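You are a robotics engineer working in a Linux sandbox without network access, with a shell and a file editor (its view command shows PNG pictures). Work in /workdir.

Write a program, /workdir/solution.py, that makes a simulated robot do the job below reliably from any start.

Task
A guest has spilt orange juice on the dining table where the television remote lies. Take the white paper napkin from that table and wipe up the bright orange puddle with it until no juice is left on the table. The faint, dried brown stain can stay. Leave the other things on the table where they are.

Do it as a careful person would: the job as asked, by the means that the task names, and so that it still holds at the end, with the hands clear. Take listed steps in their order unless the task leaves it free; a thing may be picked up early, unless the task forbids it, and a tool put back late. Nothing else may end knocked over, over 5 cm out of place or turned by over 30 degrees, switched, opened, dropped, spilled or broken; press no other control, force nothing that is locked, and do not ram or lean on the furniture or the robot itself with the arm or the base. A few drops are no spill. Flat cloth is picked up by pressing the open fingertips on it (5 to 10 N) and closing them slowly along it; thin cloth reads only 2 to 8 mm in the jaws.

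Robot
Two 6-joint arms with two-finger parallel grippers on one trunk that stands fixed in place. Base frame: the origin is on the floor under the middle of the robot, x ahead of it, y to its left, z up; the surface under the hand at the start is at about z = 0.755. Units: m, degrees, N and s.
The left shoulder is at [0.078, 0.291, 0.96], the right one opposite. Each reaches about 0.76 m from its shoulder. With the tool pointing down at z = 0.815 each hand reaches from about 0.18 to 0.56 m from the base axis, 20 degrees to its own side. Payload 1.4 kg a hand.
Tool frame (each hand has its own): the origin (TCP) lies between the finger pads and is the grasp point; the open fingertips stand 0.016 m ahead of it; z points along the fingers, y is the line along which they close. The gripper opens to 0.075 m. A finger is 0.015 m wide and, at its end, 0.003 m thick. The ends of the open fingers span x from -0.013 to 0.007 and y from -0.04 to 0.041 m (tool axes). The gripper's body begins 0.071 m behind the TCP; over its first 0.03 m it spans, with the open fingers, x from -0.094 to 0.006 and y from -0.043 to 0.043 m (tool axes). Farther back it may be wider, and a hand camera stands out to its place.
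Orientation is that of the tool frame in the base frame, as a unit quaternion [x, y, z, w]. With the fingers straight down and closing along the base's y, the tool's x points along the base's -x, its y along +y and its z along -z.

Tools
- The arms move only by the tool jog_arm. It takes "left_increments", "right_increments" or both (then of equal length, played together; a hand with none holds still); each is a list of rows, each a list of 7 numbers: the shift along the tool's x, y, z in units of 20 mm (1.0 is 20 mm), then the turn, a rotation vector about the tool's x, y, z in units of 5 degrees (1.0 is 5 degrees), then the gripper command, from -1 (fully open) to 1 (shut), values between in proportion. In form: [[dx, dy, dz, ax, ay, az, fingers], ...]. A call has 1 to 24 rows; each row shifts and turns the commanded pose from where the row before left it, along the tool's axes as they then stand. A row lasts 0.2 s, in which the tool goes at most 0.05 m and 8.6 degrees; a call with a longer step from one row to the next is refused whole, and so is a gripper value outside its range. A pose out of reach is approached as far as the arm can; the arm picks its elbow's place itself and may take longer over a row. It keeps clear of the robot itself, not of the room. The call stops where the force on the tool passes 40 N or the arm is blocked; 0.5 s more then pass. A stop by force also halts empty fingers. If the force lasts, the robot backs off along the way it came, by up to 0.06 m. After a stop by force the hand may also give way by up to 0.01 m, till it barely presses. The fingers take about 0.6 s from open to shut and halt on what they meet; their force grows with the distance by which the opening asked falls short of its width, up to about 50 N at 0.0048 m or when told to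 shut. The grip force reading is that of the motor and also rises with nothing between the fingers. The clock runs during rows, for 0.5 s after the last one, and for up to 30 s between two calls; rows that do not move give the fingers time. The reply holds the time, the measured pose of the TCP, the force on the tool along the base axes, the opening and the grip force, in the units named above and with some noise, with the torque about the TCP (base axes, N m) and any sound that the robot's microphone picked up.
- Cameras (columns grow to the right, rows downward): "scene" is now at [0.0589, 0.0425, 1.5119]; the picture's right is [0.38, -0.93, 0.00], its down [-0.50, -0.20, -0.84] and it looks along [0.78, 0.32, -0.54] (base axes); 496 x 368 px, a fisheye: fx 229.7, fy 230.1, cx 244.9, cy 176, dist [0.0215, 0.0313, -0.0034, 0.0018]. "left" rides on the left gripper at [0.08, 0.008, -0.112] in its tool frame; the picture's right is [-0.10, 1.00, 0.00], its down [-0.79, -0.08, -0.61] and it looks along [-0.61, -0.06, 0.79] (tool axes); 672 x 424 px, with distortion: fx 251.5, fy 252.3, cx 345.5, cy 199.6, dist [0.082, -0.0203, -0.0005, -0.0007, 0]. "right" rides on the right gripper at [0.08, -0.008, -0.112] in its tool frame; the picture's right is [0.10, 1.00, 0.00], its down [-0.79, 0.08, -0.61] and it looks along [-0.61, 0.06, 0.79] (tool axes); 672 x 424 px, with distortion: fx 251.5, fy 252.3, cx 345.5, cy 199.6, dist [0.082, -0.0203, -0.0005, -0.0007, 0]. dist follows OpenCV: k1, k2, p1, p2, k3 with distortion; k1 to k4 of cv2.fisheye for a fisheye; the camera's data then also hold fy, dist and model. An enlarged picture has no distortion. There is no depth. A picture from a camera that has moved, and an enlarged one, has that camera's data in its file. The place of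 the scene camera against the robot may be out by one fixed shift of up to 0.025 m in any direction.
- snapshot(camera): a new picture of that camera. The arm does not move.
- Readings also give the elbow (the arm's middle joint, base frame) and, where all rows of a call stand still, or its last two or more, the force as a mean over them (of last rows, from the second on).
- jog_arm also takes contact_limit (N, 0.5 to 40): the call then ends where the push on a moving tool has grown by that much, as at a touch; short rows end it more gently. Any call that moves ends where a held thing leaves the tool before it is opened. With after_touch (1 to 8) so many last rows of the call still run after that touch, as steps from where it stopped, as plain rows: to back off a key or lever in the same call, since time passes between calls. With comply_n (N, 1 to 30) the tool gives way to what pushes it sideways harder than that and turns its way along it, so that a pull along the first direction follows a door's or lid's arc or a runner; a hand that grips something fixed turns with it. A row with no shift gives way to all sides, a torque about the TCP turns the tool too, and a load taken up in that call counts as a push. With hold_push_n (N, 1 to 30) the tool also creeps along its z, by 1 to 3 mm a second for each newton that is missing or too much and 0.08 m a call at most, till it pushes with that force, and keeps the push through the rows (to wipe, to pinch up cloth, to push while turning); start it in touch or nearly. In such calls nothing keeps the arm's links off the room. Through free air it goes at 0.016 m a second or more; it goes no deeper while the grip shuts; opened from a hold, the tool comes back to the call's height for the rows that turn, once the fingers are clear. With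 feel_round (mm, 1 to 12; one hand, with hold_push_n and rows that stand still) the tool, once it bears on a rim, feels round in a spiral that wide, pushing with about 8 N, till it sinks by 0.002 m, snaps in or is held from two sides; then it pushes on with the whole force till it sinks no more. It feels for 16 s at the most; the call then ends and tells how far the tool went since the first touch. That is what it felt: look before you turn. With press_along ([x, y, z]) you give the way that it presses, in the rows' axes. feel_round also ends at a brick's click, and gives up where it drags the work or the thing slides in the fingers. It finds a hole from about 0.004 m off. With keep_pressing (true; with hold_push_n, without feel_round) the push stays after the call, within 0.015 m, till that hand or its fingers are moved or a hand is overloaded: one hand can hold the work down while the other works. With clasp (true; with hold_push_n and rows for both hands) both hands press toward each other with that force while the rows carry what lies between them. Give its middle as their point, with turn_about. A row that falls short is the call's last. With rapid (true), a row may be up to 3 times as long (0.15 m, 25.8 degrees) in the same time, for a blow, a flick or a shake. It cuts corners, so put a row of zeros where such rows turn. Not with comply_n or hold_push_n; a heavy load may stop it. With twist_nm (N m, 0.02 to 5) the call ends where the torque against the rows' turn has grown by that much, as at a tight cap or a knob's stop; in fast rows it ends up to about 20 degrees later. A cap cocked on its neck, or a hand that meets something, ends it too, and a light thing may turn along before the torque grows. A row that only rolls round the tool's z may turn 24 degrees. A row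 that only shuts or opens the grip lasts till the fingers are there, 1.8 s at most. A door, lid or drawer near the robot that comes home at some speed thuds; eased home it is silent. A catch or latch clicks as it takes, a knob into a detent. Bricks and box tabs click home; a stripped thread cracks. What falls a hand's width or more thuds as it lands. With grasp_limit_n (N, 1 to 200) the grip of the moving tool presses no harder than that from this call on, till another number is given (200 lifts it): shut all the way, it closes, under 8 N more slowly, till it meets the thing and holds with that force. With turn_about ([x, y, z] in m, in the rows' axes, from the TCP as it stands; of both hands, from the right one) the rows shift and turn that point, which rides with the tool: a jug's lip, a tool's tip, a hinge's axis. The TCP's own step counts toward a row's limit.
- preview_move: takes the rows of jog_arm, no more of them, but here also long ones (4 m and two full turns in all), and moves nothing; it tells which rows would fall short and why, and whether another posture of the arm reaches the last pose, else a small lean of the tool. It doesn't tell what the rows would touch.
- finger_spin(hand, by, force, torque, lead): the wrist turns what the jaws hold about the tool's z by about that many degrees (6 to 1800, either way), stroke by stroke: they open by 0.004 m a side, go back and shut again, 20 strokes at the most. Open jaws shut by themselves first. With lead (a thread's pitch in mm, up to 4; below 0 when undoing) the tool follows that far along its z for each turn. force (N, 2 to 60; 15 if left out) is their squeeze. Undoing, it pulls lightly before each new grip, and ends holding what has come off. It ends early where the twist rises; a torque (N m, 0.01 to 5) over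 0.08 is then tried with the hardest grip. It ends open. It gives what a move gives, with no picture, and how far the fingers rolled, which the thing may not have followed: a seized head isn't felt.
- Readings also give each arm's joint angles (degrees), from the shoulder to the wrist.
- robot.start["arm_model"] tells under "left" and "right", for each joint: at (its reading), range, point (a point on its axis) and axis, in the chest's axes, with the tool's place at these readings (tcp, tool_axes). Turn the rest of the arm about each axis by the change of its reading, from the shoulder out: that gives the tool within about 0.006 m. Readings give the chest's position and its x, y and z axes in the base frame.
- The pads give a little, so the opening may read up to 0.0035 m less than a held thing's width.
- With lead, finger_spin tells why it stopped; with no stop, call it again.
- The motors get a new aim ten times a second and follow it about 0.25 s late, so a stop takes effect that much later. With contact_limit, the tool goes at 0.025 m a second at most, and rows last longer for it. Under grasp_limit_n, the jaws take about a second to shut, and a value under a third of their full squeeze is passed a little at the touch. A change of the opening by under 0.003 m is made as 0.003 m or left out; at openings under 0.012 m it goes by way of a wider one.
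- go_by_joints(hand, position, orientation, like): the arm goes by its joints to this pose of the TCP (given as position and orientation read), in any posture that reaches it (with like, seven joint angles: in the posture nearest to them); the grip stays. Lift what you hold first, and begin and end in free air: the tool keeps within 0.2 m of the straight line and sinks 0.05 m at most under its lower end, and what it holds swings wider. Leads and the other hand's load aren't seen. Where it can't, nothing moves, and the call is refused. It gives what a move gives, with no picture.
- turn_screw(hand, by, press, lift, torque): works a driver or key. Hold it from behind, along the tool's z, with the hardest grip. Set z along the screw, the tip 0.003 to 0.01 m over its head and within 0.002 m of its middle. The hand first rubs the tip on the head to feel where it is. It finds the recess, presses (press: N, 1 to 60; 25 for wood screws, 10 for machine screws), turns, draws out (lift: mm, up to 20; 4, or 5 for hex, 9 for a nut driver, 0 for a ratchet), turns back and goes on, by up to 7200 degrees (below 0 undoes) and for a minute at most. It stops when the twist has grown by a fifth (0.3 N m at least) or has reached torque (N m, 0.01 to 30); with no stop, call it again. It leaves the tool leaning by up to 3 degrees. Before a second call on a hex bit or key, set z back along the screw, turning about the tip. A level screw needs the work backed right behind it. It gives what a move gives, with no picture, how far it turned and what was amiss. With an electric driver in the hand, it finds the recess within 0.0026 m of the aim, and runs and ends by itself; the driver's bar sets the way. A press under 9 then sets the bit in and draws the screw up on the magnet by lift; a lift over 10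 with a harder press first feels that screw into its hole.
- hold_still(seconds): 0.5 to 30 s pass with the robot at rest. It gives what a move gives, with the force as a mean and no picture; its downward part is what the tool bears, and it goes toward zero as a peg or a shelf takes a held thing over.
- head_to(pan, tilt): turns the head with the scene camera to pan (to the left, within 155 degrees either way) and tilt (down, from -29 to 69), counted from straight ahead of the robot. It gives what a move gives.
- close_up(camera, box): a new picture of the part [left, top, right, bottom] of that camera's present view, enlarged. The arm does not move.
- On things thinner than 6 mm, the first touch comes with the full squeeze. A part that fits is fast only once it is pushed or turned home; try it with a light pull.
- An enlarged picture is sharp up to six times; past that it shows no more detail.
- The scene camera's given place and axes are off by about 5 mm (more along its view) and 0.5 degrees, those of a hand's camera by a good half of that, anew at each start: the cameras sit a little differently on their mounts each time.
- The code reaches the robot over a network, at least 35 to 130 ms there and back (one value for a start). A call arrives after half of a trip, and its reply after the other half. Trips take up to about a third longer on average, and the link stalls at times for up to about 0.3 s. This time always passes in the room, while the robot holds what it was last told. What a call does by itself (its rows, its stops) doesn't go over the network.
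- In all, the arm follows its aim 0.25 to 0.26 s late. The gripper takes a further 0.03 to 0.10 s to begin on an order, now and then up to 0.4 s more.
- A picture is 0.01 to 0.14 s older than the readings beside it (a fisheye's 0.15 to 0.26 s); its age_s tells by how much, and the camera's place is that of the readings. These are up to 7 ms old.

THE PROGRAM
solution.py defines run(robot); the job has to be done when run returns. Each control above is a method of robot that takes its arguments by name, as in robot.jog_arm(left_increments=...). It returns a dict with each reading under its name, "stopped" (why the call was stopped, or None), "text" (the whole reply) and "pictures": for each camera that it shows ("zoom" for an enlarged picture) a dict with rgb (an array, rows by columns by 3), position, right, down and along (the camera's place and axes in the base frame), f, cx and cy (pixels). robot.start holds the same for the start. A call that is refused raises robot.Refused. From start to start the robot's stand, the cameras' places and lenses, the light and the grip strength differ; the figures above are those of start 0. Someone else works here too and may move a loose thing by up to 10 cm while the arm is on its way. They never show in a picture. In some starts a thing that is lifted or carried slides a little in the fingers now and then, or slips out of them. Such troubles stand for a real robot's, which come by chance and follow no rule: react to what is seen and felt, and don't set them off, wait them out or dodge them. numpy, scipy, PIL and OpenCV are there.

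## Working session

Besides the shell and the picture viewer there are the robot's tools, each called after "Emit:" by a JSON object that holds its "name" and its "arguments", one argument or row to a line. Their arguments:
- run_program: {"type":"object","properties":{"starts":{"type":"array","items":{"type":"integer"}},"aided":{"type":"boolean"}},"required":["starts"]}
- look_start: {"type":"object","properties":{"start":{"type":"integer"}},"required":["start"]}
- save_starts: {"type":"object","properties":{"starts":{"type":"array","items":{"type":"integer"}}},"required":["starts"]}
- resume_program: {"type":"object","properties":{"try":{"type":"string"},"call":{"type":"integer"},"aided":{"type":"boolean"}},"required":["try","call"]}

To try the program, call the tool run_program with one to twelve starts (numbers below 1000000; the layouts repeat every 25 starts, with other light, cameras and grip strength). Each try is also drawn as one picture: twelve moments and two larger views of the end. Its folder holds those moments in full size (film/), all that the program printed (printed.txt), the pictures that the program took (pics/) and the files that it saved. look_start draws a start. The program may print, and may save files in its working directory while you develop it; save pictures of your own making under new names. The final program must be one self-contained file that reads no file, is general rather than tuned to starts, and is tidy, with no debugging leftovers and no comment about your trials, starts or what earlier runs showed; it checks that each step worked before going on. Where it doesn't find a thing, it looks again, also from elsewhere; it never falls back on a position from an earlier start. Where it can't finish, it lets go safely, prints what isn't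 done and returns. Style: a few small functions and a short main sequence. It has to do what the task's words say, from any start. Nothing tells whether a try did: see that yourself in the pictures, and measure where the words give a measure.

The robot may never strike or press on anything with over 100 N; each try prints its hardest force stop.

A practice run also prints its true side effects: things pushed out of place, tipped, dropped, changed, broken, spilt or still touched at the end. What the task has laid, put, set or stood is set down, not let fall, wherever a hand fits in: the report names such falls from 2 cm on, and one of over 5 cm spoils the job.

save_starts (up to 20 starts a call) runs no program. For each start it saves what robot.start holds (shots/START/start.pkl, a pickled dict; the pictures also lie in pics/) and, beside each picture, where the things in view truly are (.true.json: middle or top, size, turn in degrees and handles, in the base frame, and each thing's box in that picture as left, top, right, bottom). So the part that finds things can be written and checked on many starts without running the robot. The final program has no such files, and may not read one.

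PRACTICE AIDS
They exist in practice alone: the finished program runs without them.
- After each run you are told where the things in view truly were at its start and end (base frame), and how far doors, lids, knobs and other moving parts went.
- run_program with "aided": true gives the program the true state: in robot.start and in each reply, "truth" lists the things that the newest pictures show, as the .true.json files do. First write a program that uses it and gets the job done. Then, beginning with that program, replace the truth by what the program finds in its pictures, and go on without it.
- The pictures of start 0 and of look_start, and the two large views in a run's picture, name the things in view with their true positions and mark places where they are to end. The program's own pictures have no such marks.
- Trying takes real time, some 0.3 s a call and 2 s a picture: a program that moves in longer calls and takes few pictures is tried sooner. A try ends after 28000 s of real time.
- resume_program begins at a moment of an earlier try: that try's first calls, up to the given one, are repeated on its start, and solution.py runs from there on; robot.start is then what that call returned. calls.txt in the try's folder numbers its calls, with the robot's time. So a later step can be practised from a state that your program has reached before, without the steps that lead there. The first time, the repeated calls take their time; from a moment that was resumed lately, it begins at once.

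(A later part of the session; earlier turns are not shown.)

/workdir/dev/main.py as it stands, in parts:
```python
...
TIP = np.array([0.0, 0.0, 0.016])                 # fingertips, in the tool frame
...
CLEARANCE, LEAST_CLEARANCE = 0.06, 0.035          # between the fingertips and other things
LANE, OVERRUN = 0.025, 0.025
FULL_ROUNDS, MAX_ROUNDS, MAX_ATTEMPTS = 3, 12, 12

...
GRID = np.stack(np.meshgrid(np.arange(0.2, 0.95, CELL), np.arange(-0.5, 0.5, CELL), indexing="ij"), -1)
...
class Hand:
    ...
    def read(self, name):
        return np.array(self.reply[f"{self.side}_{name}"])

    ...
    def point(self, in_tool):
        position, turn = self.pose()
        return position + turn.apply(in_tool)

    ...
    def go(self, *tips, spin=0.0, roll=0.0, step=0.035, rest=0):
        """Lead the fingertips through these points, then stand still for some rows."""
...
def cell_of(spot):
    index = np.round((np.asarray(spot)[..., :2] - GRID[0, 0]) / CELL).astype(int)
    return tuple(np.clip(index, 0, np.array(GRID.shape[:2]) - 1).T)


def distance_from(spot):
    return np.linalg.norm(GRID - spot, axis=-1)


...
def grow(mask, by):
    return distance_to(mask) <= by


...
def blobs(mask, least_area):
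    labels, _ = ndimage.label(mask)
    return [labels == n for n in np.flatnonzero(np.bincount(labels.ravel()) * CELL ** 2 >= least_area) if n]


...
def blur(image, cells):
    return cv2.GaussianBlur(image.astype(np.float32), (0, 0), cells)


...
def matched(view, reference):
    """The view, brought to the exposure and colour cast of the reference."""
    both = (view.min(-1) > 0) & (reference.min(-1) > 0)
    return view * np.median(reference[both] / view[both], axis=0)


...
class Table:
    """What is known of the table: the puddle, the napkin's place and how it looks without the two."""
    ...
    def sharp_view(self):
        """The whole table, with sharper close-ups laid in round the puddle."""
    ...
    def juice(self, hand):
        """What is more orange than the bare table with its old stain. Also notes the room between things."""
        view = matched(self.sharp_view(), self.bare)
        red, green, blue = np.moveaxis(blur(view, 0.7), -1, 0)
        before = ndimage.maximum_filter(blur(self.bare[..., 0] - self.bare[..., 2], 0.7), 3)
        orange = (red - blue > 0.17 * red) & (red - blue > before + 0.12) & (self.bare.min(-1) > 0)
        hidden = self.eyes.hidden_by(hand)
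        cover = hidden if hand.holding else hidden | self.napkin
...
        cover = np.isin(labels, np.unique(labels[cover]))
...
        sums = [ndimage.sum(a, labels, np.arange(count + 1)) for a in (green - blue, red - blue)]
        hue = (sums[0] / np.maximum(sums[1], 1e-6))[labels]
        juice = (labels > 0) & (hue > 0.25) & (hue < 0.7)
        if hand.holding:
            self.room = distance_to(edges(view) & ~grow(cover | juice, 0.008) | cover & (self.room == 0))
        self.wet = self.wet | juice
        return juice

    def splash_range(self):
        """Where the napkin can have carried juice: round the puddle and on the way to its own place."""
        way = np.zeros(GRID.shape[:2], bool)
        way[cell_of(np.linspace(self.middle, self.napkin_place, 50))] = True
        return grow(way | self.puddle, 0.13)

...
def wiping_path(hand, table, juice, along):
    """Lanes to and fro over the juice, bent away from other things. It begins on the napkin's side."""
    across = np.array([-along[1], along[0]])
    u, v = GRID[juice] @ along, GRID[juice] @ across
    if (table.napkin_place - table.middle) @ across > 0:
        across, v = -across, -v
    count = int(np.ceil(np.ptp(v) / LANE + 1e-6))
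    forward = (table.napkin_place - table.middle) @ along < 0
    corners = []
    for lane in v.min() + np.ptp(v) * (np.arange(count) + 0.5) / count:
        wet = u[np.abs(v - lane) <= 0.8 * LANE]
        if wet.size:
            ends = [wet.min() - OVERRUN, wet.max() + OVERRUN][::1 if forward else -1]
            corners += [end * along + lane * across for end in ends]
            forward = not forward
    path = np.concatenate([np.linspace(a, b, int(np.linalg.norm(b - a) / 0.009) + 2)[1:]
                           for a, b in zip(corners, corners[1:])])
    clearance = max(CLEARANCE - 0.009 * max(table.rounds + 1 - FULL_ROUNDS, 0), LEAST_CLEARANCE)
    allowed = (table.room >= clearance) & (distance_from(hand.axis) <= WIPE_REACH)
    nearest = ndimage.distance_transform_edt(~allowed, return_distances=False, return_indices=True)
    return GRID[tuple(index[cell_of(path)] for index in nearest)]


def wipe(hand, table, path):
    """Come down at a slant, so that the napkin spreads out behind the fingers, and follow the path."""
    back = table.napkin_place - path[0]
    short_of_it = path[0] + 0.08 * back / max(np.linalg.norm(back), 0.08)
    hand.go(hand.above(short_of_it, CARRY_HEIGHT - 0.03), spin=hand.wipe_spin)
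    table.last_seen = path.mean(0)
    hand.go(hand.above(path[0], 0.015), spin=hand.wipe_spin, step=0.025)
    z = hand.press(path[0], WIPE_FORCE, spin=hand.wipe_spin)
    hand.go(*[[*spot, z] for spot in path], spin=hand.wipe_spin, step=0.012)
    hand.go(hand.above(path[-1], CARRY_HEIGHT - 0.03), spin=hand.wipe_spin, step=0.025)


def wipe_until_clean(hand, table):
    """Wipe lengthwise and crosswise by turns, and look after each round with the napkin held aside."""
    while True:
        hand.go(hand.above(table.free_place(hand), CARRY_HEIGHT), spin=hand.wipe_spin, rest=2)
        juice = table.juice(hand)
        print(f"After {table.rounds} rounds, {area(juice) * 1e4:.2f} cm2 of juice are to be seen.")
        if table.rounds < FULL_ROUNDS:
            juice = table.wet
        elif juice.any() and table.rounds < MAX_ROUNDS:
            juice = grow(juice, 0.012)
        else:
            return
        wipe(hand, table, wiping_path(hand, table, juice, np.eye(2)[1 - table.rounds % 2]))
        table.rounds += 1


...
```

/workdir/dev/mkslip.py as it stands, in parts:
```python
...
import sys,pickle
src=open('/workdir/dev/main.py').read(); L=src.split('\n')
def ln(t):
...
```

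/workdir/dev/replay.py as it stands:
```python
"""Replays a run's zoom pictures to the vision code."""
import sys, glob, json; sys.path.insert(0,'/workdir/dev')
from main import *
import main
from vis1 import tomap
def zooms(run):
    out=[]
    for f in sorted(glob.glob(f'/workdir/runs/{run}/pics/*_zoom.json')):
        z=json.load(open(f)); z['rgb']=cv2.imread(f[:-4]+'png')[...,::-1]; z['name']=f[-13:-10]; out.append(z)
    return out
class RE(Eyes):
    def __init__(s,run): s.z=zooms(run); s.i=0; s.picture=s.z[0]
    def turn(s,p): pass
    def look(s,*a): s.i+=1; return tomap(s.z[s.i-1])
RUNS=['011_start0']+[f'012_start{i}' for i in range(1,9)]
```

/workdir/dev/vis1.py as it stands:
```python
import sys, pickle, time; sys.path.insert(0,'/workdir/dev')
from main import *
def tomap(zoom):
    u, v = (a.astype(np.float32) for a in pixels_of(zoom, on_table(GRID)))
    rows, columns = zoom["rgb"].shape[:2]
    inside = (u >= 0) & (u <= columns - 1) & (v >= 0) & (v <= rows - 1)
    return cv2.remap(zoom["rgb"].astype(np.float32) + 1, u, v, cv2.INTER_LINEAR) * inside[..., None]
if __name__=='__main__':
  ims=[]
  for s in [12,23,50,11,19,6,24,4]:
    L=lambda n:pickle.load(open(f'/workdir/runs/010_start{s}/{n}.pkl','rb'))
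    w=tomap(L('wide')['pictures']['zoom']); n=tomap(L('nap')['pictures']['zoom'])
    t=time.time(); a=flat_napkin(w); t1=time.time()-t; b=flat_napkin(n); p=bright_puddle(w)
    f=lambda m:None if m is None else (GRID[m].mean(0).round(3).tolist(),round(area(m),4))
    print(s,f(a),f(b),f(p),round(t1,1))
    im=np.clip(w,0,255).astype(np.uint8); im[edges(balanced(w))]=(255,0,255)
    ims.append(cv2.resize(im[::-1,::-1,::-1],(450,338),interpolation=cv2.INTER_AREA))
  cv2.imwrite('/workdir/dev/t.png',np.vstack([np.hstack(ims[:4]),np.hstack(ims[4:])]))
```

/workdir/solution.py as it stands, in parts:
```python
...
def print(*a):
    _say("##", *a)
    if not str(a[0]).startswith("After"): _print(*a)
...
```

View /workdir/dev/t.png

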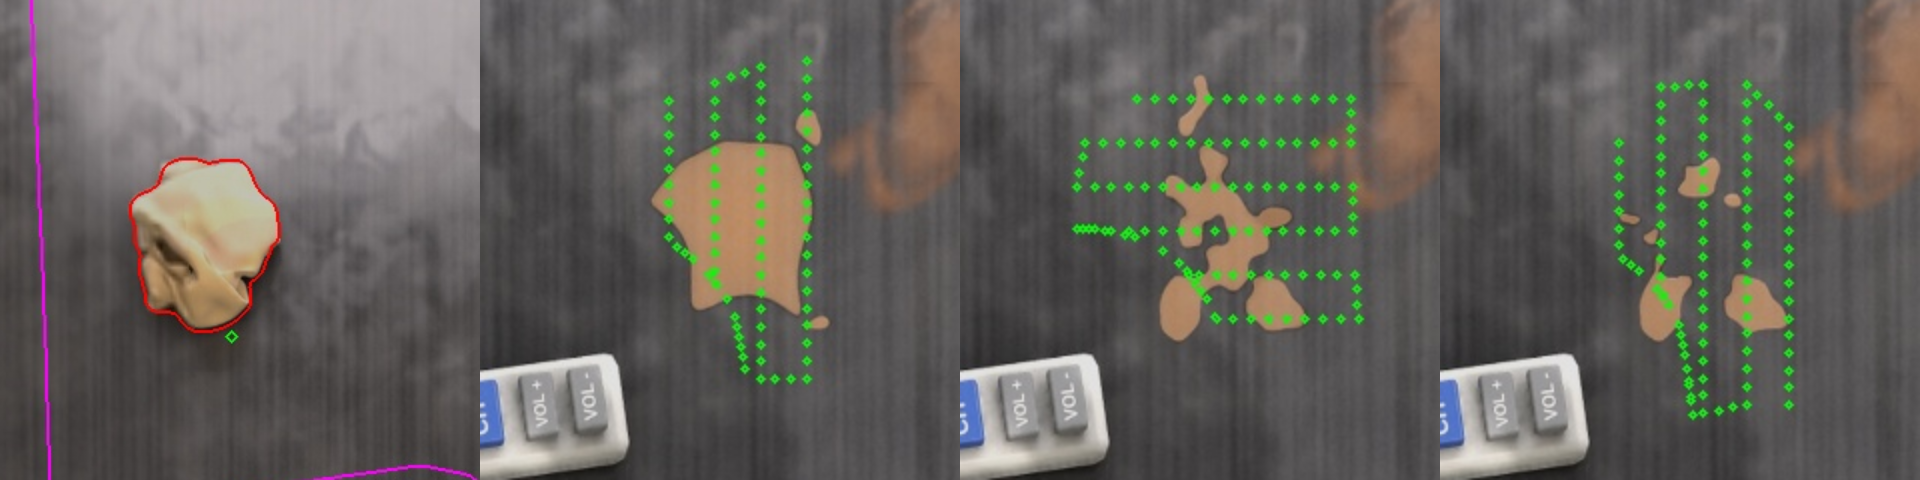

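```bash
cd /workdir && python3 - <<'E'
s=open('dev/main.py').read()
def rep(a,b):
    global s
    assert s.count(a)==1,(a,s.count(a)); s=s.replace(a,b)
rep('''LANE, OVERRUN = 0.025, 0.025
''','''LANE, MARGIN = 0.025, 0.015                       # lanes lie this far apart and pass the juice by this much
''')
rep('''    u, v = GRID[juice] @ along, GRID[juice] @ across
''','''    spots = GRID[grow(juice, MARGIN)]
    u, v = spots @ along, spots @ across
''')
rep('wet.min() - OVERRUN, wet.max() + OVERRUN','wet.min() - MARGIN, wet.max() + MARGIN')
rep('''        if table.rounds < FULL_ROUNDS:
            juice = table.wet
        elif juice.any() and table.rounds < MAX_ROUNDS:
            juice = grow(juice, 0.012)
        else:
            return
''','''        if table.rounds < FULL_ROUNDS:
            juice = table.wet
        elif not juice.any() or table.rounds >= MAX_ROUNDS:
            return
''')
rep('''    hand.go(*[[*spot, z] for spot in path], spin''','''    slide = np.clip(hand.point(TIP)[:2] - path[0], -0.01, 0.01)
    hand.go(*[[*(spot - slide), z] for spot in path], spin''')
rep('''        orange = (red - blue > 0.17 * red) & (red - blue > before + 0.12) & (self.bare.min(-1) > 0)
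''','''        orange = (red - blue > np.maximum(before + 0.12, 0.17 * red)) & (self.bare.min(-1) > 0)
''')
rep('''        labels, count = ndimage.label(orange & ~cover & self.splash_range())
        sums = [ndimage.sum(a, labels, np.arange(count + 1)) for a in (green - blue, red - blue)]
        hue = (sums[0] / np.maximum(sums[1], 1e-6))[labels]
        juice = (labels > 0) & (hue > 0.25) & (hue < 0.7)
''','''        juice = np.zeros_like(cover)
        for patch in blobs(orange & (red > self.bare[..., 0]) & ~cover & self.splash_range(), 2.5e-6):
            if 0.25 < (green - blue)[patch].sum() / (red - blue)[patch].sum() < 0.7:
                juice |= patch
''')
open('dev/main.py','w').write(s)
E
cp dev/main.py solution.py; python3 dev/fake.py 2>&1 | tail -4; awk 'length>115' solution.py; wc -l solution.py; sed -n '/^class Table/,/^def draw_nearer/p' solution.py
```

```text
After 10 rounds, 62.71 cm2 of juice are to be seen.
After 11 rounds, 62.71 cm2 of juice are to be seen.
After 12 rounds, 62.71 cm2 of juice are to be seen.
Not done: the juice may not all be wiped up, as some juice is still on the table.
575 solution.py
class Table:
    """What is known of the table: the puddle, the napkin's place and how it looks without the two."""

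    def __init__(self, eyes):
        self.eyes = eyes
        self.puddle = eyes.search(bright_puddle, [WHOLE_TABLE, *TABLE_PARTS], "puddle")
        self.middle = GRID[self.puddle].mean(0)
        self.napkin = eyes.search(flat_napkin, [WHOLE_TABLE, *TABLE_PARTS], "napkin")
        self.napkin_place = self.last_seen = GRID[self.napkin].mean(0)
        self.wet, self.rounds = self.puddle, 0
        view = balanced(self.sharp_view())
        covered = grow(self.napkin, 0.012) | grow(self.puddle, 0.008)
        self.white = np.median(view[self.napkin, 1])
        self.bare = filled_in(view, covered)
        self.room = distance_to(edges(view) & ~grow(covered, 0.003))

    def sharp_view(self):
        """The whole table, with sharper close-ups laid in round the puddle."""
        self.eyes.turn(HEAD_POSES[0])
        view = self.eyes.look(*WHOLE_TABLE)
        for offset in ((1, 1), (1, -1), (-1, 1), (-1, -1)):
            part = self.eyes.look(self.middle + 0.08 * np.array(offset), 0.12)
            view = np.where(part > 0, matched(part, view), view)
        return view

    def paper(self, view):
        """What has turned white or pale yellow; juice on the table is redder or deeper in colour."""
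        red, green, blue = np.moveaxis(blur(view, 1), -1, 0)
        bare_red, bare_green, bare_blue = np.moveaxis(blur(self.bare, 2), -1, 0)
        dry = (green > np.maximum((bare_green + self.white) / 2, 1.2 * bare_green)) & (blue > 0.75 * red)
        soaked = ((red - blue > np.maximum(bare_red - bare_blue + 0.2, 0.15 * red))
                  & (green - blue > 0.52 * (red - blue)) & (blue > 0.52 * red))
        return (dry | soaked) & (self.bare.min(-1) > 0)

    def any_napkin(self, view):
        """The napkin, flat or crumpled and wet."""
        flat = flat_napkin(view)
        if flat is not None:
            return flat
        paper = ~grow(~grow(thick_part(self.paper(matched(view, self.bare)), 0.002), 0.006), 0.006)
        heaps = blobs(thick_part(ndimage.binary_fill_holes(paper), 0.01) & (self.room > 0.005), 0.0015)
        return min(heaps, key=lambda heap: distance_from(self.last_seen)[heap].min(), default=None)

    def find_napkin(self):
        squares = [(self.last_seen, 0.24), WHOLE_TABLE]
        self.napkin = self.eyes.search(self.any_napkin, squares, "napkin")
        self.last_seen = GRID[self.napkin].mean(0)

    def napkin_has_moved(self, hand):
        """Whether the napkin's outline, as far as the arm lets it be seen, is no longer where it was."""
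        view = matched(self.eyes.look(self.last_seen, 0.24), self.bare)
        dark_table = (blur(self.bare[..., 1], 2) < 1.4) & (self.room > 0.02) & (view.min(-1) > 0)
        differs = (self.paper(view) != self.napkin) & dark_table & ~self.eyes.hidden_by(hand)
        return area(thick_part(differs, 0.006) & grow(self.napkin, 0.1)) > 0.0015

    def juice(self, hand):
        """What is more orange than the bare table with its old stain. Also notes the room between things."""
        view = matched(self.sharp_view(), self.bare)
        red, green, blue = np.moveaxis(blur(view, 0.7), -1, 0)
        before = ndimage.maximum_filter(blur(self.bare[..., 0] - self.bare[..., 2], 0.7), 3)
        orange = (red - blue > np.maximum(before + 0.12, 0.17 * red)) & (self.bare.min(-1) > 0)
        hidden = self.eyes.hidden_by(hand)
        cover = hidden if hand.holding else hidden | self.napkin
        labels, _ = ndimage.label(grow(orange | self.paper(view) & (self.room > 0.01), 0.002) | cover)
        cover = np.isin(labels, np.unique(labels[cover]))
        juice = np.zeros_like(cover)
        for patch in blobs(orange & (red > self.bare[..., 0]) & ~cover & self.splash_range(), 2.5e-6):
            if 0.25 < (green - blue)[patch].sum() / (red - blue)[patch].sum() < 0.7:
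                juice |= patch
        if hand.holding:
            self.room = distance_to(edges(view) & ~grow(cover | juice, 0.008) | cover & (self.room == 0))
        self.wet = self.wet | juice
        return juice

    def splash_range(self):
        """Where the napkin can have carried juice: round the puddle and on the way to its own place."""
        way = np.zeros(GRID.shape[:2], bool)
        way[cell_of(np.linspace(self.middle, self.napkin_place, 50))] = True
        return grow(way | self.puddle, 0.13)

    def free_place(self, hand):
        """The spot nearest to the napkin's own place that is in easy reach and has room for it."""
        in_reach = distance_from(hand.axis) < PINCH_REACH - 0.03
        room = np.minimum(np.minimum(self.room, distance_to(self.puddle) - 0.05), 0.12)
        return best_spot(np.where(in_reach, 3 * room - distance_from(self.napkin_place), -np.inf))


# ---------------------------------------------------------------- the steps

def pinch_spot(hand, table, reach, half_opening):
    """The spot in reach at which both fingertips stand deepest in the napkin, and that depth."""
    depth = distance_to(~table.napkin)
    spots = GRID[table.napkin]
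    radius = np.linalg.norm(spots - hand.axis, axis=1)
    across = half_opening * ((spots - hand.axis) / radius[:, None]) @ [[0, 1], [-1, 0]]
    tips = np.minimum(depth[cell_of(spots + across)], depth[cell_of(spots - across)])
    room = np.minimum(table.room[cell_of(spots + across)], table.room[cell_of(spots - across)])
    score = np.where((radius <= reach) & (room > 0.035), (tips + depth[table.napkin]) / 2, 0.0)
    return spots[np.argmax(score)], score.max()


def feel_level(hand, spot):
    """Rock the open hand on the table: it stands lowest at the roll where both fingertips touch."""
    z = hand.press(spot, WIPE_FORCE, roll=hand.level - 8)
    rolls, heights = [], []
    for roll in (-5, -2, 1, 4, 8, 5, 2, -1, -4, -8):
        hand.go([*spot, z], roll=hand.level + roll)
        rolls.append(np.arcsin(hand.pose()[1].as_matrix()[2, 1]))
        heights.append(hand.point(TIP + [0.007, 0, 0])[2])
    guesses = hand.level + np.arange(-7, 7, 0.1)
    misfit = [np.std(heights - HALF_OPENING * np.abs(rolls - np.radians(guess))) for guess in guesses]
    hand.level = float(np.clip(guesses[np.argmin(misfit)], -8, 8))


def draw_nearer(hand, table):
```

```bash
cd /workdir && python3 - <<'E'
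s=open('dev/main.py').read()
a='''    return GRID[tuple(index[cell_of(path)] for index in nearest)]
'''
b='''    path = GRID[tuple(index[cell_of(path)] for index in nearest)]
    blocked = np.flatnonzero(table.room[cell_of((path[1:] + path[:-1]) / 2)] < clearance / 2)
    return path[:blocked[0] + 1] if blocked.size else path
'''
if a in s: s=s.replace(a,b)
open('dev/main.py','w').write(s)
E
cp dev/main.py solution.py; python3 dev/fake.py 2>&1 | tail -2; grep -c "blocked" solution.py; md5sum solution.py
cat > dev/ends.py <<'E'
"""For each run: first view, last view and the amplified change in orangeness round the puddle."""
from replay import *
import warnings; warnings.simplefilter('ignore')
ims=[]
for run in sys.argv[1:]:
    e=RE(run); t=Table(e)
    e.i=len(e.z)-5; v=matched(t.sharp_view(),t.bare)
    d=blur((v[...,0]-v[...,2])-(t.bare[...,0]-t.bare[...,2]),1.0)
    r,c=cell_of(t.middle); cut=lambda a:a[r-190:r+290,c-200:c+330][::-1,::-1]
    a=np.clip(cut(v)*85,0,255).astype(np.uint8)[...,::-1].copy(); cv2.putText(a,run[4:],(5,30),0,1.0,(0,255,255),2)
    b=np.dstack([np.clip(128+cut(d)*600,0,255).astype(np.uint8)]*3)
    ims.append(cv2.resize(np.vstack([a,b[130:]]),None,fx=.55,fy=.55,interpolation=cv2.INTER_AREA))
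    near=(distance_from(t.middle)<0.13)
    print(run,'max extra orange near the puddle',round(float(d[near].max()),3),'| puddle was',round(float(np.median(blur(tomap(e.z[0])[...,0]-tomap(e.z[0])[...,2],1)[t.puddle])/90),2))
while len(ims)%6: ims.append(np.zeros_like(ims[0]))
cv2.imwrite('/workdir/dev/t.png',np.vstack([np.hstack(ims[i:i+6]) for i in range(0,len(ims),6)]))
E
```

```text
After 12 rounds, 62.71 cm2 of juice are to be seen.
Not done: the juice may not all be wiped up, as some juice is still on the table.
2
dd5009fc355d45f5ad9e780b67a5dcc3  solution.py
```

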